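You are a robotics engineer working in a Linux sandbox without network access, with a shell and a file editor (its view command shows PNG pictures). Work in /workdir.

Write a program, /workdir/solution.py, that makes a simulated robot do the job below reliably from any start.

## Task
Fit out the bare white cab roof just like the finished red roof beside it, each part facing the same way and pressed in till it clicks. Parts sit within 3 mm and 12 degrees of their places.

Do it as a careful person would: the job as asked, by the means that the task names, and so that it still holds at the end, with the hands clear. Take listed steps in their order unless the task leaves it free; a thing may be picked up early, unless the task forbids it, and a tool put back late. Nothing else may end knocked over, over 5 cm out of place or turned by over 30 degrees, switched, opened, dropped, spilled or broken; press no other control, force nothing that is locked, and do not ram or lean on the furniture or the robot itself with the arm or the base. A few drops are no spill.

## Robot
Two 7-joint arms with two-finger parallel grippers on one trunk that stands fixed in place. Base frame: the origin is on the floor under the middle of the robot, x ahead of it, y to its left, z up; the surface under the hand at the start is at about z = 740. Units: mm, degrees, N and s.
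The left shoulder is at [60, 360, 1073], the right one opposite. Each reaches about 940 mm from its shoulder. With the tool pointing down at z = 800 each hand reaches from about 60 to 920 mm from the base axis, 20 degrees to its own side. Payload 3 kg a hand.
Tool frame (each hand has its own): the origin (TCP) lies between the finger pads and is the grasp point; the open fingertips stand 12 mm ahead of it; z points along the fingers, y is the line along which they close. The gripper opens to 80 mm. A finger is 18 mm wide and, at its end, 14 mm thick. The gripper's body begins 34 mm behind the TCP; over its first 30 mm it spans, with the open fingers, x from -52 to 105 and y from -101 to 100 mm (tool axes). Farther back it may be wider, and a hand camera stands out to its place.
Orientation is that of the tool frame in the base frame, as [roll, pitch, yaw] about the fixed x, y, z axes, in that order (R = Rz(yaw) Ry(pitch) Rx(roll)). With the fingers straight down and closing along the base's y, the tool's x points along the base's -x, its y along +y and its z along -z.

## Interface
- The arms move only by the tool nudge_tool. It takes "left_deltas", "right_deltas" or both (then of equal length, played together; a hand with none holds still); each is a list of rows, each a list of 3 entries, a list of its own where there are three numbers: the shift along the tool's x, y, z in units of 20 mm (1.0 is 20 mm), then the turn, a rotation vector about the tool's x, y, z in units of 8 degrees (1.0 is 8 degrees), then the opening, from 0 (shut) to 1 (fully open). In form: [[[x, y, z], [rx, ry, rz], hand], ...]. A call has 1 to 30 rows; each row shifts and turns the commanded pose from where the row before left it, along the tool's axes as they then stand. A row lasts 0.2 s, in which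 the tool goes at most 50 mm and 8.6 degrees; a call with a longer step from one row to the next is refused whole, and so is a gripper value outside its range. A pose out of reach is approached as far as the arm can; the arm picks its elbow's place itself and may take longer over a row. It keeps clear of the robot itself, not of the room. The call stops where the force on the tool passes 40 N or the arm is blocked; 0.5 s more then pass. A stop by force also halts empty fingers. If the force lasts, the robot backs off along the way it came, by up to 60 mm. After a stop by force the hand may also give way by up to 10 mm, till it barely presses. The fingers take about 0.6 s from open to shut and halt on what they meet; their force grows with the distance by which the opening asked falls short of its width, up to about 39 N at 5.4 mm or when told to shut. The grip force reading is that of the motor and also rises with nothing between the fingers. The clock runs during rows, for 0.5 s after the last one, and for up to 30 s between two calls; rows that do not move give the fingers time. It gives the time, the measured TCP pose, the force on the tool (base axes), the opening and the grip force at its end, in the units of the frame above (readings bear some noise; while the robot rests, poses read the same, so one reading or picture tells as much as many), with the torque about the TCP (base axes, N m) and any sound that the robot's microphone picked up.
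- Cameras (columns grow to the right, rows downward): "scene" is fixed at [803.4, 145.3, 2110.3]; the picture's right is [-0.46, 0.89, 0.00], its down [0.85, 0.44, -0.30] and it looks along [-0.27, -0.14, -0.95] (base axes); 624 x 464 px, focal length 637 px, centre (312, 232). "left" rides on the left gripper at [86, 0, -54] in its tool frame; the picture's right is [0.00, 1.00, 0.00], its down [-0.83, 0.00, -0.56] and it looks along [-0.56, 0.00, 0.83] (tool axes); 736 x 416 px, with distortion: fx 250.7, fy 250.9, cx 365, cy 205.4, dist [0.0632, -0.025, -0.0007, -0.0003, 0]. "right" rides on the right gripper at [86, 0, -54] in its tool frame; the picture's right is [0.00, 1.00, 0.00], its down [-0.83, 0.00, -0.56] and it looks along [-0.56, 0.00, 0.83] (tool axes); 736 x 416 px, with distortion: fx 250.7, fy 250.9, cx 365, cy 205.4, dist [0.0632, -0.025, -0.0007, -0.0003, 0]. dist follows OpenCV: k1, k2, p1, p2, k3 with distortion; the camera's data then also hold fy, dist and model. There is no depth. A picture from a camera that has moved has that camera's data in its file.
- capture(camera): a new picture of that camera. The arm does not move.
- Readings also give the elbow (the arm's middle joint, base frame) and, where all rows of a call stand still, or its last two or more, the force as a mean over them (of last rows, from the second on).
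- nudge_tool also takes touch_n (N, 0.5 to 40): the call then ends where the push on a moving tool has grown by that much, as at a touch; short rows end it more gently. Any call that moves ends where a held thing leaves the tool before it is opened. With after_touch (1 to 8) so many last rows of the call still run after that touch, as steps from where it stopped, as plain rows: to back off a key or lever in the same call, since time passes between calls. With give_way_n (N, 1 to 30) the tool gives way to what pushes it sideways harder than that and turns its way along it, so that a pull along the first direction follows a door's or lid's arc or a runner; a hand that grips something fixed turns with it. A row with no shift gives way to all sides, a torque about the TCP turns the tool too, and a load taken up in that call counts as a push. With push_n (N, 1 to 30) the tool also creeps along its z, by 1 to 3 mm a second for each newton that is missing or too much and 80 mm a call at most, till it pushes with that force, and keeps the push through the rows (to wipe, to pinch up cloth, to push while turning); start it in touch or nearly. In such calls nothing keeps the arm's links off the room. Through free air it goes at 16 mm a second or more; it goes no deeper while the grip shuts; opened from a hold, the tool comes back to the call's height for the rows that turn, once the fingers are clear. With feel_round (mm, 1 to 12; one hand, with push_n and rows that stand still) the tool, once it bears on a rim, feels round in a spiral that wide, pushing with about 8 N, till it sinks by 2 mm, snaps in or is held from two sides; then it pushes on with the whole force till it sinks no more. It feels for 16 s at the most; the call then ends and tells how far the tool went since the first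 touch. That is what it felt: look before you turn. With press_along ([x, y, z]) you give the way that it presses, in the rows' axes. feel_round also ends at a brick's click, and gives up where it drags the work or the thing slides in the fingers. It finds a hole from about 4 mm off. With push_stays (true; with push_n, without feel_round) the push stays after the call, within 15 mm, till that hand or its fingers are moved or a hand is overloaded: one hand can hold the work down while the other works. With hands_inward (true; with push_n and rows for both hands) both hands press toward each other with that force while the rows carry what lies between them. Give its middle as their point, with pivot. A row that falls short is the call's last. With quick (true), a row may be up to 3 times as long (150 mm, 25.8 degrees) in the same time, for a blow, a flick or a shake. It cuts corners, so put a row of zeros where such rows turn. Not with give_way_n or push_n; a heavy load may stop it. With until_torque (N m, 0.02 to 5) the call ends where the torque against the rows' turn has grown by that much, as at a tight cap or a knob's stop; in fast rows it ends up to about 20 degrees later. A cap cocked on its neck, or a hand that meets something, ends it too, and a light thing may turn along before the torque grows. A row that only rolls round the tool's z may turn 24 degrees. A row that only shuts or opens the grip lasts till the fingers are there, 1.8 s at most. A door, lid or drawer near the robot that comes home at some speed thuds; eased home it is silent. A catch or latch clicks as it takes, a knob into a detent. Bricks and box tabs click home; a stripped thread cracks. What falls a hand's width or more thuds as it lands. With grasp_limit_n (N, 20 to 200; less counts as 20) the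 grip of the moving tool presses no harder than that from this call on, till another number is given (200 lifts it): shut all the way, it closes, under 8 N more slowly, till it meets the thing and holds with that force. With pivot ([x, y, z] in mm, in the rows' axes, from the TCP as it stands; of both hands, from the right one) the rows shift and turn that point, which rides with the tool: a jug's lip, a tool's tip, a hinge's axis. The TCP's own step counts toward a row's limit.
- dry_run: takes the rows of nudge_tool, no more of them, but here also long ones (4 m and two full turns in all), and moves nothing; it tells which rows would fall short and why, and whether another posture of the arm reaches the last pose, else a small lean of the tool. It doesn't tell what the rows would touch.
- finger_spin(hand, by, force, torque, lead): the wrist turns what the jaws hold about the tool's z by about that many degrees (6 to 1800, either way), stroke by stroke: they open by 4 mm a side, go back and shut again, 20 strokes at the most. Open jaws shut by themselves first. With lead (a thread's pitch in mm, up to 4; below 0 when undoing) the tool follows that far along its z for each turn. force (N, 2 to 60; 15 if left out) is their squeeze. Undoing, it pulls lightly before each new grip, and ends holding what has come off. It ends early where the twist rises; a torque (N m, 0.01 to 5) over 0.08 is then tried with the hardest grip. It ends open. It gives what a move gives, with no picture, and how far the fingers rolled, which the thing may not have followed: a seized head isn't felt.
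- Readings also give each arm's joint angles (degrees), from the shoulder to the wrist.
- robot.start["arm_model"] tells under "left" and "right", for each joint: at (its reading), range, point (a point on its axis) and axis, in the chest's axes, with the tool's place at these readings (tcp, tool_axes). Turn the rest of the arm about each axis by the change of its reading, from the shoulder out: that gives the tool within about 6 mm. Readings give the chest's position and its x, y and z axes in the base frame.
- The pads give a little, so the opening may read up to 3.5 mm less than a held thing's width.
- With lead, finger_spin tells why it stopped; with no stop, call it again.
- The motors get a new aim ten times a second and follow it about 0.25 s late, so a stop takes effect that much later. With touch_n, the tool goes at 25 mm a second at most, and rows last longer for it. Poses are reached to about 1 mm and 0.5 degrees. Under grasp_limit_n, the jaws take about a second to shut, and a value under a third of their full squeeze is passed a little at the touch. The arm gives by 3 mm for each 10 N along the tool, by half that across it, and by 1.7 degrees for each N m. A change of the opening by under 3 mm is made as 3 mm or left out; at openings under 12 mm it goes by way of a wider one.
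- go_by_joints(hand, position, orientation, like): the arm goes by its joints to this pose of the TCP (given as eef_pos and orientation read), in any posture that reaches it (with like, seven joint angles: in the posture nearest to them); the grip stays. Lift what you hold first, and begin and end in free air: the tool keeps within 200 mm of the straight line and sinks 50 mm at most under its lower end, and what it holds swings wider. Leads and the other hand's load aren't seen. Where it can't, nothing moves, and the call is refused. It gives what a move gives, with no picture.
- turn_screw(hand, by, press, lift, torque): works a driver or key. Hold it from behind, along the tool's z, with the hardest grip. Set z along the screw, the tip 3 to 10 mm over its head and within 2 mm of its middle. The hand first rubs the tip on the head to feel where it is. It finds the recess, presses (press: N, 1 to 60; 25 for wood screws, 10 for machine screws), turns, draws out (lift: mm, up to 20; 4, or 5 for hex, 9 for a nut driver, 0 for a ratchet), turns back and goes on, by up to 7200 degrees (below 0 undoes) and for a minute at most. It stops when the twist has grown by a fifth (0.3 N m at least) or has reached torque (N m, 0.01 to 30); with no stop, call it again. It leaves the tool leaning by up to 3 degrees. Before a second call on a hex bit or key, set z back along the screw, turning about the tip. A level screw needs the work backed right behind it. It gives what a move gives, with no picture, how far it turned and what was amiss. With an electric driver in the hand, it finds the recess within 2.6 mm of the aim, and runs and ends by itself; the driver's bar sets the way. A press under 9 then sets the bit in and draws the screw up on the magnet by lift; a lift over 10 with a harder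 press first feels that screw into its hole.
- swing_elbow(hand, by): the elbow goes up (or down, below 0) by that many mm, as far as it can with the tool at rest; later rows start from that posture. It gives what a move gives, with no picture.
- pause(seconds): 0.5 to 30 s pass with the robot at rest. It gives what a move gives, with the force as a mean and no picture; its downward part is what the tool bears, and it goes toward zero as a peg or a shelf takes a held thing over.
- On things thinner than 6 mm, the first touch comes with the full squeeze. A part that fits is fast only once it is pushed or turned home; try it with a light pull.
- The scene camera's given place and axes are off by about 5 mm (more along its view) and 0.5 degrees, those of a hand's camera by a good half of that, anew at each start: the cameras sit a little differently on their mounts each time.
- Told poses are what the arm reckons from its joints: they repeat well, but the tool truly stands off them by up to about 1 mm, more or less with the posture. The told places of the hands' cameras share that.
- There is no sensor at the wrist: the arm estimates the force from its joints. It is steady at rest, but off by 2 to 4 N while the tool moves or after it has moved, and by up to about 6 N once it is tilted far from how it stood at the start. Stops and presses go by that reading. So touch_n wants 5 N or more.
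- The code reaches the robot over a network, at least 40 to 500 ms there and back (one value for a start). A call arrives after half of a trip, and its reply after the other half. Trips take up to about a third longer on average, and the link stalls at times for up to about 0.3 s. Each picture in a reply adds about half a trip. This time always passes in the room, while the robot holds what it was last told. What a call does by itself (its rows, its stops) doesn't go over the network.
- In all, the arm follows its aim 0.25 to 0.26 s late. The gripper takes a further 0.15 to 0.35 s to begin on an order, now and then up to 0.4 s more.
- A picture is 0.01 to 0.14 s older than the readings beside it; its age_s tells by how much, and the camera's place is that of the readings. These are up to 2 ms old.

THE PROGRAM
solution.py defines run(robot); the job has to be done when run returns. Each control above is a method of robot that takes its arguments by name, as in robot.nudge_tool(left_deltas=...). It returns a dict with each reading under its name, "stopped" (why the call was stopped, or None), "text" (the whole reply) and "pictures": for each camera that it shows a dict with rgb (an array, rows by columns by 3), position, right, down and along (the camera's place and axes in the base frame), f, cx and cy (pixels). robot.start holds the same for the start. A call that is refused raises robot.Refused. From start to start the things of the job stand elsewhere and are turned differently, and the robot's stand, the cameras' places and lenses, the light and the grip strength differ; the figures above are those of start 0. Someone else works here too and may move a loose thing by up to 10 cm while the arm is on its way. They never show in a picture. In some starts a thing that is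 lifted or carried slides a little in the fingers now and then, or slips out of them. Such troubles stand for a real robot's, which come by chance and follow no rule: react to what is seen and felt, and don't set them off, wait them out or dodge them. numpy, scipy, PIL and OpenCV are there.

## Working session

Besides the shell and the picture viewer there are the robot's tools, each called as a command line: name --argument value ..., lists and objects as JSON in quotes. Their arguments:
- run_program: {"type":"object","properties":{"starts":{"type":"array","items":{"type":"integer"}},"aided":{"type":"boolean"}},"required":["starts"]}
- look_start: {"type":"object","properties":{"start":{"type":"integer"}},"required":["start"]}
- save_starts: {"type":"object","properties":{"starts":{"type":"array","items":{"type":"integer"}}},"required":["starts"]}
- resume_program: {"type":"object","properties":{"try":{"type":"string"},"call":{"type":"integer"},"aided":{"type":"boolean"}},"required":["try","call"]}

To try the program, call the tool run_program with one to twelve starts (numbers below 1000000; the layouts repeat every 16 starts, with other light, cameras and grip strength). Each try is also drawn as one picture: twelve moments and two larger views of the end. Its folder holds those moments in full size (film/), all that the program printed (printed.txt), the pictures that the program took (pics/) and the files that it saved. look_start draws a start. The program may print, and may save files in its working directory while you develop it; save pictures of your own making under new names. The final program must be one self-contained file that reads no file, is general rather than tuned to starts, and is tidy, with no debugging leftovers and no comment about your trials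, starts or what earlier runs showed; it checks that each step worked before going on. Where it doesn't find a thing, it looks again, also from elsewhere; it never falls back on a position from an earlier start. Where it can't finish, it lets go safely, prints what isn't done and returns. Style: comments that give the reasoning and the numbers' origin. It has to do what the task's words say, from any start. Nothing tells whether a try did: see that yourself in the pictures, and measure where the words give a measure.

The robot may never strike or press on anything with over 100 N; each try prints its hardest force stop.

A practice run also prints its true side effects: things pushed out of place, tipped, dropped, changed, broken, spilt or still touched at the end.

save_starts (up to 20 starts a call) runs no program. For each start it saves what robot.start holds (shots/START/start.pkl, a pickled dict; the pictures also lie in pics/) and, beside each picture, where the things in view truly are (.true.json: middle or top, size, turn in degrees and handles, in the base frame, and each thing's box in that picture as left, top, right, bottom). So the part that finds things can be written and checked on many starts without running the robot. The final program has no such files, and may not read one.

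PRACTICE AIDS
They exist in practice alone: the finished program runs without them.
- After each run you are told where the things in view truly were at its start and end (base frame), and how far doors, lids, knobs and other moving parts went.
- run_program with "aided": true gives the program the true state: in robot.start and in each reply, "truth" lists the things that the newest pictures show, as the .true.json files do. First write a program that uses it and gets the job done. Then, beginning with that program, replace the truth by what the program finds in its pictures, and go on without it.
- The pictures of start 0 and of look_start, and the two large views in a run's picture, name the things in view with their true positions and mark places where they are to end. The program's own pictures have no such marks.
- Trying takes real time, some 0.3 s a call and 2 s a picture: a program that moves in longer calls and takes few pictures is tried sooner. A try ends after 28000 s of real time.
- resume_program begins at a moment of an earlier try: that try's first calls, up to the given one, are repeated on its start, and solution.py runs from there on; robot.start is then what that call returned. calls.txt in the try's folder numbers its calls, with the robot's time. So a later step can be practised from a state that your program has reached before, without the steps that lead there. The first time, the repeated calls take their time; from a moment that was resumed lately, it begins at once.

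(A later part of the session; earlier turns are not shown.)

run_program --starts '[0,1,2,3,4,5,6,7]' --aided true

```text
start 0: the program ran to its end; ended at 174 s after 110 calls; force stops 0; side effects: none; picture: runs/007_start0/film.png
truly, at the start (base frame, mm): bare cab roof middle [556.0, -79.0, 760.0], turned -87.0 degrees; spot lamp middle [436.0, 49.0, 746.0], turned -29.0 degrees; spot lamp middle [432.0, -131.0, 746.0], turned 163.0 degrees; spot lamp middle [446.0, 101.0, 746.0], turned -154.0 degrees; spot lamp middle [497.0, 46.0, 746.0], turned -103.0 degrees; long air horn middle [630.0, -315.0, 747.0], turned 84.0 degrees; short air horn middle [426.0, -177.0, 747.0], turned -51.0 degrees; beacon middle [584.0, 93.0, 765.0], turned -168.0 degrees; beacon middle [627.0, 163.0, 748.0], turned 95.0 degrees; roof cooler middle [640.0, -213.0, 751.0], turned 69.0 degrees; aerial middle [577.0, -261.0, 793.0], turned -89.0 degrees; lamp block middle [545.0, 108.0, 749.0], turned -90.0 degrees; horn block middle [536.0, -234.0, 749.0], turned -89.0 degrees; finished cab roof middle [553.0, 288.0, 799.0], turned -86.0 degrees; loading ramp middle [720.0, 227.0, 746.0], turned -90.0 degrees; spare floor panel middle [745.0, 0.0, 744.0], turned -90.0 degrees
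truly, at the end (base frame, mm): bare cab roof middle [556.0, -79.0, 760.0], turned -87.0 degrees; spot lamp middle [436.0, 49.0, 746.0], turned -29.0 degrees; spot lamp middle [432.0, -131.0, 746.0], turned 163.0 degrees; spot lamp middle [446.0, 101.0, 746.0], turned -154.0 degrees; spot lamp middle [497.0, 46.0, 746.0], turned -103.0 degrees; long air horn middle [630.0, -315.0, 747.0], turned 84.0 degrees; short air horn middle [426.0, -177.0, 747.0], turned -51.0 degrees; beacon middle [584.0, 93.0, 765.0], turned -168.0 degrees; beacon middle [627.0, 163.0, 748.0], turned 95.0 degrees; roof cooler middle [640.0, -213.0, 751.0], turned 69.0 degrees; aerial middle [577.0, -261.0, 793.0], turned -89.0 degrees; finished cab roof middle [553.0, 288.0, 799.0], turned -86.0 degrees; horn block middle [536.0, -234.0, 749.0], turned -89.0 degrees; model skip middle [730.0, -445.0, 763.0], turned 0.0 degrees

start 1: the program ran to its end; ended at 126 s after 112 calls; force stops 0; side effects: none; picture: runs/007_start1/film.png
truly, at the start (base frame, mm): bare cab roof middle [610.0, 80.0, 760.0], turned -82.0 degrees; spot lamp middle [478.0, 54.0, 746.0], turned 15.0 degrees; spot lamp middle [670.0, 222.0, 746.0], turned 0.0 degrees; spot lamp middle [482.0, 108.0, 746.0], turned -170.0 degrees; spot lamp middle [496.0, 227.0, 746.0], turned -92.0 degrees; long air horn middle [546.0, -150.0, 747.0], turned 122.0 degrees; short air horn middle [469.0, 9.0, 747.0], turned 110.0 degrees; beacon middle [679.0, 264.0, 748.0], turned 128.0 degrees; beacon middle [503.0, 267.0, 748.0], turned -125.0 degrees; roof cooler middle [681.0, -214.0, 751.0], turned -34.0 degrees; aerial middle [634.0, -114.0, 793.0], turned -84.0 degrees; horn block middle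 [591.0, -90.0, 749.0], turned -84.0 degrees; finished cab roof middle [598.0, 424.0, 799.0], turned -94.0 degrees; lamp block middle [595.0, 258.0, 749.0], turned -90.0 degrees; loading ramp middle [770.0, 377.0, 746.0], turned -90.0 degrees
truly, at the end (base frame, mm): bare cab roof middle [610.0, 80.0, 760.0], turned -82.0 degrees; spot lamp middle [478.0, 54.0, 746.0], turned 15.0 degrees; spot lamp middle [670.0, 222.0, 746.0], turned 0.0 degrees; spot lamp middle [482.0, 108.0, 746.0], turned -170.0 degrees; spot lamp middle [496.0, 227.0, 746.0], turned -92.0 degrees; long air horn middle [546.0, -150.0, 747.0], turned 122.0 degrees; short air horn middle [469.0, 9.0, 747.0], turned 110.0 degrees; beacon middle [679.0, 264.0, 748.0], turned 128.0 degrees; beacon middle [503.0, 267.0, 748.0], turned -125.0 degrees; roof cooler middle [681.0, -214.0, 751.0], turned -34.0 degrees; aerial middle [634.0, -114.0, 793.0], turned -84.0 degrees; finished cab roof middle [598.0, 424.0, 799.0], turned -94.0 degrees; lamp block middle [595.0, 258.0, 749.0], turned -90.0 degrees; near cab door middle [475.0, -845.0, 899.0], turned to 0.0 degrees (shut 0.0, open 80.0); stray screw middle [732.0, -357.0, 742.0], turned -106.0 degrees
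truly, parts that move: near cab door turns from 0 (shut) to 80 (open) degrees: 0 at the start, 0 to 0 on the way, 0 at the end

start 2: the program ran to its end; ended at 166 s after 114 calls; force stops 0; side effects: none; picture: runs/007_start2/film.png
truly, at the start (base frame, mm): bare cab roof middle [648.0, 90.0, 760.0], turned -90.0 degrees; spot lamp middle [649.0, 201.0, 746.0], turned 38.0 degrees; spot lamp middle [512.0, 203.0, 746.0], turned -173.0 degrees; spot lamp middle [749.0, 197.0, 746.0], turned -1.0 degrees; spot lamp middle [745.0, 252.0, 746.0], turned -16.0 degrees; long air horn middle [628.0, -202.0, 747.0], turned 105.0 degrees; short air horn middle [688.0, -124.0, 747.0], turned 172.0 degrees; beacon middle [521.0, 343.0, 748.0], turned 130.0 degrees; beacon middle [512.0, 8.0, 748.0], turned -156.0 degrees; roof cooler middle [742.0, -52.0, 751.0], turned 150.0 degrees; aerial middle [641.0, -98.0, 793.0], turned -86.0 degrees; lamp block middle [645.0, 258.0, 749.0], turned -90.0 degrees; finished cab roof middle [648.0, 428.0, 799.0], turned -87.0 degrees; loading ramp middle [820.0, 377.0, 746.0], turned -90.0 degrees; horn block middle [600.0, -72.0, 749.0], turned -86.0 degrees; spare floor panel middle [845.0, 150.0, 744.0], turned -90.0 degrees
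truly, at the end (base frame, mm): bare cab roof middle [648.0, 90.0, 760.0], turned -90.0 degrees; spot lamp middle [649.0, 201.0, 746.0], turned 38.0 degrees; spot lamp middle [512.0, 203.0, 746.0], turned -173.0 degrees; spot lamp middle [749.0, 197.0, 746.0], turned -1.0 degrees; spot lamp middle [745.0, 252.0, 746.0], turned -16.0 degrees; long air horn middle [628.0, -202.0, 747.0], turned 105.0 degrees; short air horn middle [688.0, -124.0, 747.0], turned 172.0 degrees; beacon middle [521.0, 343.0, 748.0], turned 130.0 degrees; beacon middle [512.0, 8.0, 748.0], turned -156.0 degrees; roof cooler middle [742.0, -52.0, 751.0], turned 150.0 degrees; aerial middle [641.0, -98.0, 793.0], turned -86.0 degrees; finished cab roof middle [648.0, 428.0, 799.0], turned -87.0 degrees; near cab door middle [525.0, -845.0, 899.0], turned to 0.0 degrees (shut 0.0, open 80.0); lamp block middle [645.0, 258.0, 749.0], turned -90.0 degrees
truly, parts that move: near cab door turns from 0 (shut) to 80 (open) degrees: 0 at the start, 0 to 0 on the way, 0 at the end
!! None ['right hand out of reach, approached as far as the arm can: row 3 (row 3: the arm is stretched; short by 11.0 mm and 1.0 degrees)']

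start 3: the program ran to its end; ended at 161 s after 112 calls; force stops 0; side effects: none; picture: runs/007_start3/film.png
truly, at the start (base frame, mm): bare cab roof middle [458.0, -13.0, 760.0], turned -89.0 degrees; spot lamp middle [301.0, 30.0, 746.0], turned 52.0 degrees; spot lamp middle [315.0, 251.0, 746.0], turned 94.0 degrees; spot lamp middle [344.0, -91.0, 746.0], turned 171.0 degrees; spot lamp middle [355.0, 103.0, 746.0], turned 128.0 degrees; long air horn middle [560.0, -259.0, 747.0], turned 68.0 degrees; short air horn middle [461.0, -265.0, 747.0], turned -168.0 degrees; beacon middle [550.0, 172.0, 748.0], turned -47.0 degrees; beacon middle [310.0, 106.0, 748.0], turned 174.0 degrees; roof cooler middle [363.0, -276.0, 751.0], turned -154.0 degrees; aerial middle [479.0, -201.0, 793.0], turned -94.0 degrees; loading ramp middle [620.0, 277.0, 746.0], turned -90.0 degrees; finished cab roof middle [444.0, 343.0, 799.0], turned -92.0 degrees; yellow duster middle [722.0, -244.0, 740.0], its own corners [[623.0, -140.0, 741.0], [617.0, -338.0, 741.0], [816.0, -344.0, 742.0], [822.0, -147.0, 741.0]], 100% lying open; stray screw middle [564.0, 143.0, 742.0], turned -111.0 degrees; model skip middle [630.0, -395.0, 763.0], turned 0.0 degrees
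truly, at the end (base frame, mm): bare cab roof middle [458.0, -13.0, 760.0], turned -89.0 degrees; spot lamp middle [301.0, 30.0, 746.0], turned 52.0 degrees; spot lamp middle [315.0, 251.0, 746.0], turned 94.0 degrees; spot lamp middle [344.0, -91.0, 746.0], turned 171.0 degrees; spot lamp middle [355.0, 103.0, 746.0], turned 128.0 degrees; long air horn middle [560.0, -259.0, 747.0], turned 68.0 degrees; short air horn middle [461.0, -265.0, 747.0], turned -168.0 degrees; beacon middle [550.0, 172.0, 748.0], turned -47.0 degrees; beacon middle [310.0, 106.0, 748.0], turned 174.0 degrees; roof cooler middle [363.0, -276.0, 751.0], turned -154.0 degrees; aerial middle [479.0, -201.0, 793.0], turned -94.0 degrees; finished cab roof middle [444.0, 343.0, 799.0], turned -92.0 degrees; stray screw middle [582.0, -457.0, 742.0], turned -106.0 degrees; model skip middle [630.0, -395.0, 763.0], turned 0.0 degrees; spare wheel middle [620.0, -645.0, 751.0], turned -90.0 degrees; model timber middle [685.0, -538.0, 747.0], turned -85.0 degrees

start 4: the program ran to its end; ended at 131 s after 114 calls; force stops 0; side effects: none; picture: runs/007_start4/film.png
truly, at the start (base frame, mm): bare cab roof middle [600.0, 72.0, 760.0], turned -88.0 degrees; spot lamp middle [694.0, 196.0, 746.0], turned 64.0 degrees; spot lamp middle [693.0, 313.0, 746.0], turned -145.0 degrees; spot lamp middle [485.0, 204.0, 746.0], turned 104.0 degrees; spot lamp middle [476.0, 162.0, 746.0], turned 102.0 degrees; long air horn middle [586.0, -190.0, 747.0], turned -134.0 degrees; short air horn middle [503.0, -135.0, 747.0], turned 135.0 degrees; beacon middle [512.0, 281.0, 748.0], turned -132.0 degrees; beacon middle [466.0, 248.0, 748.0], turned -172.0 degrees; roof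 cooler middle [483.0, -86.0, 751.0], turned 79.0 degrees; aerial middle [647.0, -106.0, 793.0], turned -88.0 degrees; horn block middle [606.0, -79.0, 749.0], turned -88.0 degrees; finished cab roof middle [570.0, 433.0, 799.0], turned -86.0 degrees; lamp block middle [595.0, 258.0, 749.0], turned -90.0 degrees; loading ramp middle [770.0, 377.0, 746.0], turned -90.0 degrees; model skip middle [780.0, -295.0, 763.0], turned 0.0 degrees
truly, at the end (base frame, mm): bare cab roof middle [600.0, 72.0, 760.0], turned -88.0 degrees; spot lamp middle [694.0, 196.0, 746.0], turned 64.0 degrees; spot lamp middle [693.0, 313.0, 746.0], turned -145.0 degrees; spot lamp middle [485.0, 204.0, 746.0], turned 104.0 degrees; spot lamp middle [476.0, 162.0, 746.0], turned 102.0 degrees; long air horn middle [586.0, -190.0, 747.0], turned -134.0 degrees; short air horn middle [503.0, -135.0, 747.0], turned 135.0 degrees; beacon middle [512.0, 281.0, 748.0], turned -132.0 degrees; beacon middle [466.0, 248.0, 748.0], turned -172.0 degrees; roof cooler middle [483.0, -86.0, 751.0], turned 79.0 degrees; aerial middle [647.0, -106.0, 793.0], turned -88.0 degrees; finished cab roof middle [570.0, 433.0, 799.0], turned -86.0 degrees; lamp block middle [595.0, 258.0, 749.0], turned -90.0 degrees; near cab door middle [475.0, -845.0, 899.0], turned to 0.0 degrees (shut 0.0, open 80.0)
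truly, parts that move: near cab door turns from 0 (shut) to 80 (open) degrees: 0 at the start, 0 to 0 on the way, 0 at the end

start 5: the program ran to its end; ended at 128 s after 104 calls; force stops 0; side effects: none; picture: runs/007_start5/film.png
truly, at the start (base frame, mm): bare cab roof middle [521.0, 80.0, 760.0], turned 88.0 degrees; spot lamp middle [379.0, 203.0, 746.0], turned 58.0 degrees; spot lamp middle [606.0, 344.0, 746.0], turned -44.0 degrees; spot lamp middle [591.0, 295.0, 746.0], turned 136.0 degrees; spot lamp middle [407.0, 262.0, 746.0], turned -104.0 degrees; long air horn middle [593.0, -183.0, 747.0], turned 78.0 degrees; short air horn middle [472.0, -188.0, 747.0], turned 142.0 degrees; beacon middle [528.0, 322.0, 748.0], turned -180.0 degrees; beacon middle [358.0, 281.0, 748.0], turned 174.0 degrees; roof cooler middle [398.0, -115.0, 751.0], turned -178.0 degrees; aerial middle [545.0, -100.0, 793.0], turned -88.0 degrees; finished cab roof middle [492.0, 425.0, 799.0], turned -90.0 degrees; lamp block middle [495.0, 258.0, 749.0], turned -90.0 degrees; horn block middle [504.0, -73.0, 749.0], turned -88.0 degrees; loading ramp middle [670.0, 377.0, 746.0], turned -90.0 degrees; spare floor panel middle [695.0, 150.0, 744.0], turned -90.0 degrees
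truly, at the end (base frame, mm): bare cab roof middle [521.0, 80.0, 760.0], turned 88.0 degrees; spot lamp middle [379.0, 203.0, 746.0], turned 58.0 degrees; spot lamp middle [606.0, 344.0, 746.0], turned -44.0 degrees; spot lamp middle [591.0, 295.0, 746.0], turned 136.0 degrees; spot lamp middle [407.0, 262.0, 746.0], turned -104.0 degrees; long air horn middle [593.0, -183.0, 747.0], turned 78.0 degrees; short air horn middle [472.0, -188.0, 747.0], turned 142.0 degrees; beacon middle [528.0, 322.0, 748.0], turned -180.0 degrees; beacon middle [358.0, 281.0, 748.0], turned 174.0 degrees; roof cooler middle [398.0, -115.0, 751.0], turned -178.0 degrees; aerial middle [545.0, -100.0, 793.0], turned -88.0 degrees; finished cab roof middle [492.0, 425.0, 799.0], turned -90.0 degrees; lamp block middle [495.0, 258.0, 749.0], turned -90.0 degrees; spare wheel middle [670.0, -545.0, 751.0], turned -90.0 degrees; loading ramp middle [670.0, 377.0, 746.0], turned -90.0 degrees; near cab door middle [375.0, -845.0, 899.0], turned to 0.0 degrees (shut 0.0, open 80.0)
truly, parts that move: near cab door turns from 0 (shut) to 80 (open) degrees: 0 at the start, 0 to 0 on the way, 0 at the end

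start 6: the program ran to its end; ended at 142 s after 110 calls; force stops 0; side effects: none; picture: runs/007_start6/film.png
truly, at the start (base frame, mm): bare cab roof middle [538.0, 44.0, 760.0], turned -90.0 degrees; spot lamp middle [645.0, 259.0, 746.0], turned -95.0 degrees; spot lamp middle [436.0, -109.0, 746.0], turned 65.0 degrees; spot lamp middle [419.0, 39.0, 746.0], turned 113.0 degrees; spot lamp middle [658.0, 217.0, 746.0], turned 78.0 degrees; long air horn middle [452.0, -211.0, 747.0], turned 85.0 degrees; short air horn middle [650.0, 133.0, 747.0], turned -167.0 degrees; beacon middle [488.0, 285.0, 748.0], turned -2.0 degrees; beacon middle [416.0, 195.0, 748.0], turned -145.0 degrees; roof cooler middle [538.0, -240.0, 751.0], turned 61.0 degrees; aerial middle [640.0, -161.0, 793.0], turned -90.0 degrees; lamp block middle [521.0, 220.0, 749.0], turned -94.0 degrees; finished cab roof middle [530.0, 386.0, 799.0], turned -94.0 degrees; loading ramp middle [720.0, 327.0, 746.0], turned -90.0 degrees; horn block middle [600.0, -132.0, 749.0], turned -90.0 degrees; spare floor panel middle [745.0, 100.0, 744.0], turned -90.0 degrees
truly, at the end (base frame, mm): bare cab roof middle [538.0, 44.0, 760.0], turned -90.0 degrees; spot lamp middle [645.0, 259.0, 746.0], turned -95.0 degrees; spot lamp middle [436.0, -109.0, 746.0], turned 65.0 degrees; spot lamp middle [419.0, 39.0, 746.0], turned 113.0 degrees; spot lamp middle [658.0, 217.0, 746.0], turned 78.0 degrees; long air horn middle [452.0, -211.0, 747.0], turned 85.0 degrees; short air horn middle [650.0, 133.0, 747.0], turned -167.0 degrees; beacon middle [488.0, 285.0, 748.0], turned -2.0 degrees; beacon middle [416.0, 195.0, 748.0], turned -145.0 degrees; roof cooler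 middle [538.0, -240.0, 751.0], turned 61.0 degrees; aerial middle [640.0, -161.0, 793.0], turned -90.0 degrees; finished cab roof middle [530.0, 386.0, 799.0], turned -94.0 degrees; lamp block middle [521.0, 220.0, 749.0], turned -94.0 degrees; stray screw middle [682.0, -407.0, 742.0], turned -106.0 degrees; spare wheel middle [720.0, -595.0, 751.0], turned -90.0 degrees; model skip middle [730.0, -345.0, 763.0], turned 0.0 degrees

start 7: the program ran to its end; ended at 143 s after 114 calls; force stops 0; side effects: none; picture: runs/007_start7/film.png
truly, at the start (base frame, mm): bare cab roof middle [598.0, 90.0, 760.0], turned -90.0 degrees; spot lamp middle [550.0, 322.0, 746.0], turned 78.0 degrees; spot lamp middle [505.0, 258.0, 746.0], turned -50.0 degrees; spot lamp middle [502.0, 362.0, 746.0], turned -8.0 degrees; spot lamp middle [618.0, 202.0, 746.0], turned -126.0 degrees; long air horn middle [478.0, 167.0, 747.0], turned -142.0 degrees; short air horn middle [559.0, -198.0, 747.0], turned -145.0 degrees; beacon middle [675.0, 236.0, 748.0], turned 170.0 degrees; beacon middle [462.0, 89.0, 748.0], turned 135.0 degrees; roof cooler middle [497.0, -58.0, 751.0], turned -167.0 degrees; aerial middle [671.0, -142.0, 793.0], turned -87.0 degrees; lamp block middle [595.0, 258.0, 749.0], turned -90.0 degrees; horn block middle [630.0, -116.0, 749.0], turned -87.0 degrees; finished cab roof middle [615.0, 441.0, 799.0], turned -89.0 degrees; loading ramp middle [770.0, 377.0, 746.0], turned -90.0 degrees; model skip middle [780.0, -295.0, 763.0], turned 0.0 degrees
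truly, at the end (base frame, mm): bare cab roof middle [598.0, 90.0, 760.0], turned -90.0 degrees; spot lamp middle [550.0, 322.0, 746.0], turned 78.0 degrees; spot lamp middle [505.0, 258.0, 746.0], turned -50.0 degrees; spot lamp middle [502.0, 362.0, 746.0], turned -8.0 degrees; spot lamp middle [618.0, 202.0, 746.0], turned -126.0 degrees; long air horn middle [478.0, 167.0, 747.0], turned -142.0 degrees; short air horn middle [559.0, -198.0, 747.0], turned -145.0 degrees; beacon middle [675.0, 236.0, 748.0], turned 170.0 degrees; beacon middle [462.0, 89.0, 748.0], turned 135.0 degrees; roof cooler middle [497.0, -58.0, 751.0], turned -167.0 degrees; aerial middle [671.0, -142.0, 793.0], turned -87.0 degrees; finished cab roof middle [615.0, 441.0, 799.0], turned -89.0 degrees; lamp block middle [595.0, 258.0, 749.0], turned -90.0 degrees; near cab door middle [475.0, -845.0, 899.0], turned to 0.0 degrees (shut 0.0, open 80.0); stray screw middle [732.0, -357.0, 742.0], turned -106.0 degrees
truly, parts that move: near cab door turns from 0 (shut) to 80 (open) degrees: 0 at the start, 0 to 0 on the way, 0 at the end
```

run_program --starts '[8,9,10,11,12,13,14,15]' --aided true

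```text
start 8: the program ran to its end; ended at 121 s after 110 calls; force stops 0; side effects: none; picture: runs/008_start8/film.png
truly, at the start (base frame, mm): bare cab roof middle [448.0, 90.0, 760.0], turned -90.0 degrees; spot lamp middle [542.0, 221.0, 746.0], turned 125.0 degrees; spot lamp middle [331.0, -29.0, 746.0], turned 8.0 degrees; spot lamp middle [494.0, 202.0, 746.0], turned 79.0 degrees; spot lamp middle [558.0, -6.0, 746.0], turned 21.0 degrees; long air horn middle [504.0, -168.0, 747.0], turned -111.0 degrees; short air horn middle [462.0, -24.0, 747.0], turned -157.0 degrees; beacon middle [416.0, 329.0, 748.0], turned 85.0 degrees; beacon middle [358.0, 277.0, 748.0], turned -173.0 degrees; roof cooler middle [434.0, -195.0, 751.0], turned -126.0 degrees; aerial middle [485.0, -115.0, 793.0], turned -90.0 degrees; loading ramp middle [620.0, 377.0, 746.0], turned -90.0 degrees; finished cab roof middle [455.0, 428.0, 799.0], turned -88.0 degrees; stray screw middle [564.0, 243.0, 742.0], turned -111.0 degrees; model skip middle [630.0, -295.0, 763.0], turned 0.0 degrees; lamp block middle [445.0, 258.0, 749.0], turned -90.0 degrees
truly, at the end (base frame, mm): bare cab roof middle [448.0, 90.0, 760.0], turned -90.0 degrees; spot lamp middle [542.0, 221.0, 746.0], turned 125.0 degrees; spot lamp middle [331.0, -29.0, 746.0], turned 8.0 degrees; spot lamp middle [494.0, 202.0, 746.0], turned 79.0 degrees; spot lamp middle [558.0, -6.0, 746.0], turned 21.0 degrees; long air horn middle [504.0, -168.0, 747.0], turned -111.0 degrees; short air horn middle [462.0, -24.0, 747.0], turned -157.0 degrees; beacon middle [416.0, 329.0, 748.0], turned 85.0 degrees; beacon middle [358.0, 277.0, 748.0], turned -173.0 degrees; roof cooler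 middle [434.0, -195.0, 751.0], turned -126.0 degrees; aerial middle [485.0, -115.0, 793.0], turned -90.0 degrees; finished cab roof middle [455.0, 428.0, 799.0], turned -88.0 degrees; lamp block middle [445.0, 258.0, 749.0], turned -90.0 degrees; spare wheel middle [620.0, -545.0, 751.0], turned -90.0 degrees; loading ramp middle [620.0, 377.0, 746.0], turned -90.0 degrees; model skip middle [630.0, -295.0, 763.0], turned 0.0 degrees

start 9: the program ran to its end; ended at 128 s after 114 calls; force stops 0; side effects: none; picture: runs/008_start9/film.png
truly, at the start (base frame, mm): bare cab roof middle [648.0, 90.0, 760.0], turned -90.0 degrees; spot lamp middle [757.0, 159.0, 746.0], turned -64.0 degrees; spot lamp middle [729.0, 274.0, 746.0], turned -178.0 degrees; spot lamp middle [757.0, 101.0, 746.0], turned -1.0 degrees; spot lamp middle [558.0, 220.0, 746.0], turned -165.0 degrees; long air horn middle [685.0, -171.0, 747.0], turned -176.0 degrees; short air horn middle [520.0, 14.0, 747.0], turned 41.0 degrees; beacon middle [526.0, 94.0, 748.0], turned 157.0 degrees; beacon middle [743.0, 210.0, 748.0], turned -83.0 degrees; roof cooler middle [614.0, -188.0, 751.0], turned 49.0 degrees; aerial middle [720.0, -95.0, 793.0], turned -80.0 degrees; horn block middle [676.0, -73.0, 749.0], turned -80.0 degrees; lamp block middle [634.0, 260.0, 749.0], turned -92.0 degrees; finished cab roof middle [640.0, 436.0, 799.0], turned -93.0 degrees; loading ramp middle [820.0, 377.0, 746.0], turned -90.0 degrees; model skip middle [830.0, -295.0, 763.0], turned 0.0 degrees
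truly, at the end (base frame, mm): bare cab roof middle [648.0, 90.0, 760.0], turned -90.0 degrees; spot lamp middle [757.0, 159.0, 746.0], turned -64.0 degrees; spot lamp middle [729.0, 274.0, 746.0], turned -178.0 degrees; spot lamp middle [757.0, 101.0, 746.0], turned -1.0 degrees; spot lamp middle [558.0, 220.0, 746.0], turned -165.0 degrees; long air horn middle [685.0, -171.0, 747.0], turned -176.0 degrees; short air horn middle [520.0, 14.0, 747.0], turned 41.0 degrees; beacon middle [526.0, 94.0, 748.0], turned 157.0 degrees; beacon middle [743.0, 210.0, 748.0], turned -83.0 degrees; roof cooler middle [614.0, -188.0, 751.0], turned 49.0 degrees; aerial middle [720.0, -95.0, 793.0], turned -80.0 degrees; finished cab roof middle [640.0, 436.0, 799.0], turned -93.0 degrees; lamp block middle [634.0, 260.0, 749.0], turned -92.0 degrees; near cab door middle [525.0, -845.0, 899.0], turned to 0.0 degrees (shut 0.0, open 80.0)
truly, parts that move: near cab door turns from 0 (shut) to 80 (open) degrees: 0 at the start, 0 to 0 on the way, 0 at the end
!! None ['right hand out of reach, approached as far as the arm can: row 3 (row 3: the arm is stretched; short by 11.0 mm and 1.0 degrees)']

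start 10: the program ran to its end; ended at 132 s after 110 calls; force stops 0; side effects: none; picture: runs/008_start10/film.png
truly, at the start (base frame, mm): bare cab roof middle [548.0, 90.0, 760.0], turned -90.0 degrees; spot lamp middle [440.0, 232.0, 746.0], turned 84.0 degrees; spot lamp middle [440.0, 10.0, 746.0], turned 120.0 degrees; spot lamp middle [645.0, 207.0, 746.0], turned -171.0 degrees; spot lamp middle [401.0, -63.0, 746.0], turned 132.0 degrees; long air horn middle [558.0, -165.0, 747.0], turned -108.0 degrees; short air horn middle [443.0, -168.0, 747.0], turned -49.0 degrees; beacon middle [650.0, 270.0, 748.0], turned 132.0 degrees; beacon middle [624.0, 274.0, 748.0], turned 171.0 degrees; roof cooler middle [597.0, -238.0, 751.0], turned 164.0 degrees; aerial middle [568.0, -111.0, 793.0], turned -92.0 degrees; lamp block middle [545.0, 258.0, 749.0], turned -90.0 degrees; finished cab roof middle [541.0, 423.0, 799.0], turned -85.0 degrees; stray screw middle [664.0, 243.0, 742.0], turned -111.0 degrees; loading ramp middle [720.0, 377.0, 746.0], turned -90.0 degrees; spare floor panel middle [745.0, 150.0, 744.0], turned -90.0 degrees
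truly, at the end (base frame, mm): bare cab roof middle [548.0, 90.0, 760.0], turned -90.0 degrees; spot lamp middle [440.0, 232.0, 746.0], turned 84.0 degrees; spot lamp middle [440.0, 10.0, 746.0], turned 120.0 degrees; spot lamp middle [645.0, 207.0, 746.0], turned -171.0 degrees; spot lamp middle [401.0, -63.0, 746.0], turned 132.0 degrees; long air horn middle [558.0, -165.0, 747.0], turned -108.0 degrees; short air horn middle [443.0, -168.0, 747.0], turned -49.0 degrees; beacon middle [650.0, 270.0, 748.0], turned 132.0 degrees; beacon middle [624.0, 274.0, 748.0], turned 171.0 degrees; roof cooler middle [597.0, -238.0, 751.0], turned 164.0 degrees; aerial middle [568.0, -111.0, 793.0], turned -92.0 degrees; finished cab roof middle [541.0, 423.0, 799.0], turned -85.0 degrees; lamp block middle [545.0, 258.0, 749.0], turned -90.0 degrees; near cab door middle [425.0, -845.0, 899.0], turned to 0.0 degrees (shut 0.0, open 80.0); spare wheel middle [720.0, -545.0, 751.0], turned -90.0 degrees; loading ramp middle [720.0, 377.0, 746.0], turned -90.0 degrees
truly, parts that move: near cab door turns from 0 (shut) to 80 (open) degrees: 0 at the start, 0 to 0 on the way, 0 at the end

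start 11: the program ran to its end; ended at 150 s after 110 calls; force stops 0; side effects: none; picture: runs/008_start11/film.png
truly, at the start (base frame, mm): bare cab roof middle [570.0, 60.0, 760.0], turned 0.0 degrees; spot lamp middle [666.0, 194.0, 746.0], turned 40.0 degrees; spot lamp middle [503.0, 288.0, 746.0], turned 27.0 degrees; spot lamp middle [598.0, 195.0, 746.0], turned 163.0 degrees; spot lamp middle [697.0, 285.0, 746.0], turned 175.0 degrees; long air horn middle [536.0, -168.0, 747.0], turned 156.0 degrees; short air horn middle [609.0, -148.0, 747.0], turned 115.0 degrees; beacon middle [478.0, 253.0, 748.0], turned -178.0 degrees; beacon middle [557.0, 213.0, 748.0], turned -86.0 degrees; roof cooler middle [646.0, -225.0, 751.0], turned -63.0 degrees; aerial middle [635.0, -115.0, 793.0], turned -90.0 degrees; horn block middle [595.0, -87.0, 749.0], turned -90.0 degrees; lamp block middle [597.0, 274.0, 749.0], turned -89.0 degrees; finished cab roof middle [621.0, 440.0, 799.0], turned -90.0 degrees; model skip middle [780.0, -295.0, 763.0], turned 0.0 degrees; loading ramp middle [770.0, 377.0, 746.0], turned -90.0 degrees
truly, at the end (base frame, mm): bare cab roof middle [570.0, 60.0, 760.0], turned 0.0 degrees; spot lamp middle [666.0, 194.0, 746.0], turned 40.0 degrees; spot lamp middle [503.0, 288.0, 746.0], turned 27.0 degrees; spot lamp middle [598.0, 195.0, 746.0], turned 163.0 degrees; spot lamp middle [697.0, 285.0, 746.0], turned 175.0 degrees; long air horn middle [499.0, -229.0, 747.0], turned 156.0 degrees; short air horn middle [609.0, -148.0, 747.0], turned 115.0 degrees; beacon middle [478.0, 253.0, 748.0], turned -178.0 degrees; beacon middle [557.0, 213.0, 748.0], turned -86.0 degrees; roof cooler middle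 [646.0, -225.0, 751.0], turned -63.0 degrees; aerial middle [635.0, -115.0, 793.0], turned -90.0 degrees; finished cab roof middle [621.0, 440.0, 799.0], turned -90.0 degrees; lamp block middle [597.0, 274.0, 749.0], turned -89.0 degrees; near cab door middle [475.0, -845.0, 899.0], turned to 0.0 degrees (shut 0.0, open 80.0)
truly, parts that move: near cab door turns from 0 (shut) to 80 (open) degrees: 0 at the start, 0 to 0 on the way, 0 at the end

start 12: the program ran to its end; ended at 120 s after 106 calls; force stops 0; side effects: none; picture: runs/008_start12/film.png
truly, at the start (base frame, mm): bare cab roof middle [663.0, 39.0, 760.0], turned -89.0 degrees; spot lamp middle [757.0, 240.0, 746.0], turned -162.0 degrees; spot lamp middle [552.0, -172.0, 746.0], turned 150.0 degrees; spot lamp middle [739.0, 172.0, 746.0], turned 58.0 degrees; spot lamp middle [543.0, 127.0, 746.0], turned -81.0 degrees; long air horn middle [609.0, -234.0, 747.0], turned -75.0 degrees; short air horn middle [729.0, -127.0, 761.0], turned -12.0 degrees; beacon middle [508.0, 3.0, 748.0], turned 151.0 degrees; beacon middle [678.0, 259.0, 748.0], turned -171.0 degrees; roof cooler middle [681.0, -286.0, 751.0], turned 126.0 degrees; aerial middle [718.0, -169.0, 793.0], turned -102.0 degrees; finished cab roof middle [649.0, 372.0, 799.0], turned -98.0 degrees; lamp block middle [629.0, 207.0, 749.0], turned -98.0 degrees; horn block middle [685.0, -133.0, 749.0], turned -102.0 degrees; loading ramp middle [820.0, 327.0, 746.0], turned -90.0 degrees; stray screw middle [782.0, -407.0, 742.0], turned -106.0 degrees
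truly, at the end (base frame, mm): bare cab roof middle [663.0, 39.0, 760.0], turned -89.0 degrees; spot lamp middle [757.0, 240.0, 746.0], turned -162.0 degrees; spot lamp middle [552.0, -172.0, 746.0], turned 150.0 degrees; spot lamp middle [739.0, 172.0, 746.0], turned 58.0 degrees; spot lamp middle [543.0, 127.0, 746.0], turned -81.0 degrees; long air horn middle [609.0, -234.0, 747.0], turned -75.0 degrees; short air horn middle [729.0, -127.0, 761.0], turned -12.0 degrees; beacon middle [508.0, 3.0, 748.0], turned 151.0 degrees; beacon middle [678.0, 259.0, 748.0], turned -171.0 degrees; roof cooler middle [681.0, -286.0, 751.0], turned 126.0 degrees; aerial middle [718.0, -169.0, 793.0], turned -102.0 degrees; finished cab roof middle [649.0, 372.0, 799.0], turned -98.0 degrees; lamp block middle [629.0, 207.0, 749.0], turned -98.0 degrees
!! None ['right hand out of reach, approached as far as the arm can: row 4 (row 4: the arm is stretched; short by 32.0 mm and 3.0 degrees)']

start 13: the program ran to its end; ended at 153 s after 114 calls; force stops 0; side effects: none; picture: runs/008_start13/film.png
truly, at the start (base frame, mm): bare cab roof middle [515.0, 27.0, 760.0], turned -95.0 degrees; spot lamp middle [605.0, 145.0, 746.0], turned 74.0 degrees; spot lamp middle [375.0, 145.0, 746.0], turned 93.0 degrees; spot lamp middle [411.0, 233.0, 746.0], turned 68.0 degrees; spot lamp middle [393.0, 24.0, 746.0], turned -96.0 degrees; long air horn middle [371.0, -103.0, 747.0], turned -123.0 degrees; short air horn middle [591.0, -174.0, 747.0], turned -169.0 degrees; beacon middle [579.0, 205.0, 748.0], turned 7.0 degrees; beacon middle [373.0, 108.0, 748.0], turned 119.0 degrees; roof cooler middle [454.0, -249.0, 751.0], turned -128.0 degrees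; aerial middle [535.0, -165.0, 793.0], turned -90.0 degrees; horn block middle [495.0, -137.0, 749.0], turned -90.0 degrees; model skip middle [680.0, -345.0, 763.0], turned 0.0 degrees; yellow duster middle [773.0, -194.0, 740.0], its own corners [[673.0, -90.0, 741.0], [667.0, -288.0, 741.0], [866.0, -294.0, 742.0], [872.0, -97.0, 741.0]], 100% lying open; stray screw middle [630.0, 5.0, 742.0], turned -35.0 degrees; paint brush middle [764.0, -59.0, 745.0], turned 5.0 degrees
truly, at the end (base frame, mm): bare cab roof middle [515.0, 27.0, 760.0], turned -95.0 degrees; spot lamp middle [605.0, 145.0, 746.0], turned 74.0 degrees; spot lamp middle [375.0, 145.0, 746.0], turned 93.0 degrees; spot lamp middle [411.0, 233.0, 746.0], turned 68.0 degrees; spot lamp middle [393.0, 24.0, 746.0], turned -96.0 degrees; long air horn middle [371.0, -103.0, 747.0], turned -123.0 degrees; short air horn middle [591.0, -174.0, 747.0], turned -169.0 degrees; beacon middle [579.0, 205.0, 748.0], turned 7.0 degrees; beacon middle [373.0, 108.0, 748.0], turned 119.0 degrees; roof cooler middle [454.0, -249.0, 751.0], turned -128.0 degrees; aerial middle [535.0, -165.0, 793.0], turned -90.0 degrees; finished cab roof middle [518.0, 381.0, 799.0], turned -88.0 degrees; stray screw middle [632.0, -407.0, 742.0], turned -106.0 degrees; lamp block middle [495.0, 209.0, 749.0], turned -90.0 degrees; spare wheel middle [670.0, -595.0, 751.0], turned -90.0 degrees; model skip middle [680.0, -345.0, 763.0], turned 0.0 degrees

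start 14: the program ran to its end; ended at 128 s after 116 calls; force stops 0; side effects: none; picture: runs/008_start14/film.png
truly, at the start (base frame, mm): bare cab roof middle [560.0, 49.0, 760.0], turned -92.0 degrees; spot lamp middle [452.0, 190.0, 746.0], turned 162.0 degrees; spot lamp middle [438.0, 134.0, 746.0], turned 137.0 degrees; spot lamp middle [438.0, 295.0, 746.0], turned -29.0 degrees; spot lamp middle [496.0, 262.0, 746.0], turned -117.0 degrees; long air horn middle [626.0, -93.0, 747.0], turned 93.0 degrees; short air horn middle [484.0, -227.0, 747.0], turned -77.0 degrees; beacon middle [634.0, 194.0, 748.0], turned 129.0 degrees; beacon middle [408.0, 188.0, 748.0], turned 172.0 degrees; roof cooler middle [475.0, -278.0, 751.0], turned 140.0 degrees; aerial middle [611.0, -189.0, 793.0], turned -92.0 degrees; horn block middle [571.0, -159.0, 749.0], turned -92.0 degrees; stray screw middle [680.0, 5.0, 742.0], turned -35.0 degrees; lamp block middle [545.0, 208.0, 749.0], turned -90.0 degrees; model skip middle [730.0, -345.0, 763.0], turned 0.0 degrees; yellow duster middle [823.0, -194.0, 740.0], its own corners [[723.0, -90.0, 741.0], [717.0, -288.0, 741.0], [916.0, -294.0, 742.0], [922.0, -97.0, 741.0]], 100% lying open
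truly, at the end (base frame, mm): bare cab roof middle [560.0, 49.0, 760.0], turned -92.0 degrees; spot lamp middle [452.0, 190.0, 746.0], turned 162.0 degrees; spot lamp middle [438.0, 134.0, 746.0], turned 137.0 degrees; spot lamp middle [438.0, 295.0, 746.0], turned -29.0 degrees; spot lamp middle [496.0, 262.0, 746.0], turned -117.0 degrees; long air horn middle [626.0, -93.0, 747.0], turned 93.0 degrees; short air horn middle [484.0, -227.0, 747.0], turned -77.0 degrees; beacon middle [634.0, 194.0, 748.0], turned 129.0 degrees; beacon middle [408.0, 188.0, 748.0], turned 172.0 degrees; roof cooler middle [475.0, -278.0, 751.0], turned 140.0 degrees; aerial middle [611.0, -189.0, 793.0], turned -92.0 degrees; finished cab roof middle [565.0, 385.0, 799.0], turned -84.0 degrees; lamp block middle [545.0, 208.0, 749.0], turned -90.0 degrees; spare wheel middle [720.0, -595.0, 751.0], turned -90.0 degrees; model skip middle [730.0, -345.0, 763.0], turned 0.0 degrees; loading ramp middle [720.0, 327.0, 746.0], turned -90.0 degrees

start 15: the program ran to its end; ended at 150 s after 110 calls; force stops 0; side effects: none; picture: runs/008_start15/film.png
truly, at the start (base frame, mm): bare cab roof middle [409.0, 2.0, 760.0], turned -92.0 degrees; spot lamp middle [535.0, 140.0, 746.0], turned 4.0 degrees; spot lamp middle [332.0, 181.0, 746.0], turned 27.0 degrees; spot lamp middle [328.0, 129.0, 746.0], turned 157.0 degrees; spot lamp middle [344.0, -145.0, 746.0], turned -8.0 degrees; long air horn middle [316.0, -211.0, 747.0], turned -128.0 degrees; short air horn middle [555.0, 37.0, 747.0], turned -165.0 degrees; beacon middle [410.0, 227.0, 748.0], turned 27.0 degrees; beacon middle [491.0, 213.0, 748.0], turned 103.0 degrees; roof cooler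 middle [476.0, -307.0, 751.0], turned -78.0 degrees; aerial middle [488.0, -201.0, 793.0], turned -82.0 degrees; loading ramp middle [620.0, 277.0, 746.0], turned -90.0 degrees; stray screw middle [564.0, 143.0, 742.0], turned -111.0 degrees; model skip middle [630.0, -395.0, 763.0], turned 0.0 degrees; yellow duster middle [722.0, -244.0, 740.0], its own corners [[623.0, -140.0, 741.0], [617.0, -338.0, 741.0], [816.0, -344.0, 742.0], [822.0, -147.0, 741.0]], 100% lying open; plywood bracket blank middle [725.0, 205.0, 742.0], turned -103.0 degrees
truly, at the end (base frame, mm): bare cab roof middle [409.0, 2.0, 760.0], turned -92.0 degrees; spot lamp middle [535.0, 140.0, 746.0], turned 4.0 degrees; spot lamp middle [332.0, 181.0, 746.0], turned 27.0 degrees; spot lamp middle [328.0, 129.0, 746.0], turned 157.0 degrees; spot lamp middle [344.0, -145.0, 746.0], turned -8.0 degrees; long air horn middle [316.0, -211.0, 747.0], turned -128.0 degrees; short air horn middle [555.0, 37.0, 747.0], turned -165.0 degrees; beacon middle [410.0, 227.0, 748.0], turned 27.0 degrees; beacon middle [491.0, 213.0, 748.0], turned 103.0 degrees; roof cooler middle [476.0, -307.0, 751.0], turned -78.0 degrees; aerial middle [488.0, -201.0, 793.0], turned -82.0 degrees; finished cab roof middle [442.0, 332.0, 799.0], turned -93.0 degrees; model skip middle [630.0, -395.0, 763.0], turned 0.0 degrees; spare wheel middle [620.0, -645.0, 751.0], turned -90.0 degrees; model timber middle [685.0, -538.0, 747.0], turned -85.0 degrees; horn block middle [445.0, -178.0, 749.0], turned -82.0 degrees
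```

```bash
ls /workdir/runs; df -h /workdir
```

```text
002_start0
003_start0
004_start1
004_start2
004_start4
005_start0
006_start0
007_start0
007_start1
007_start2
007_start3
007_start4
007_start5
007_start6
007_start7
008_start10
008_start11
008_start12
008_start13
008_start14
008_start15
008_start8
008_start9
Filesystem      Size  Used Avail Use% Mounted on
/dev/vda        252G  2.6G   79G   4% /
```

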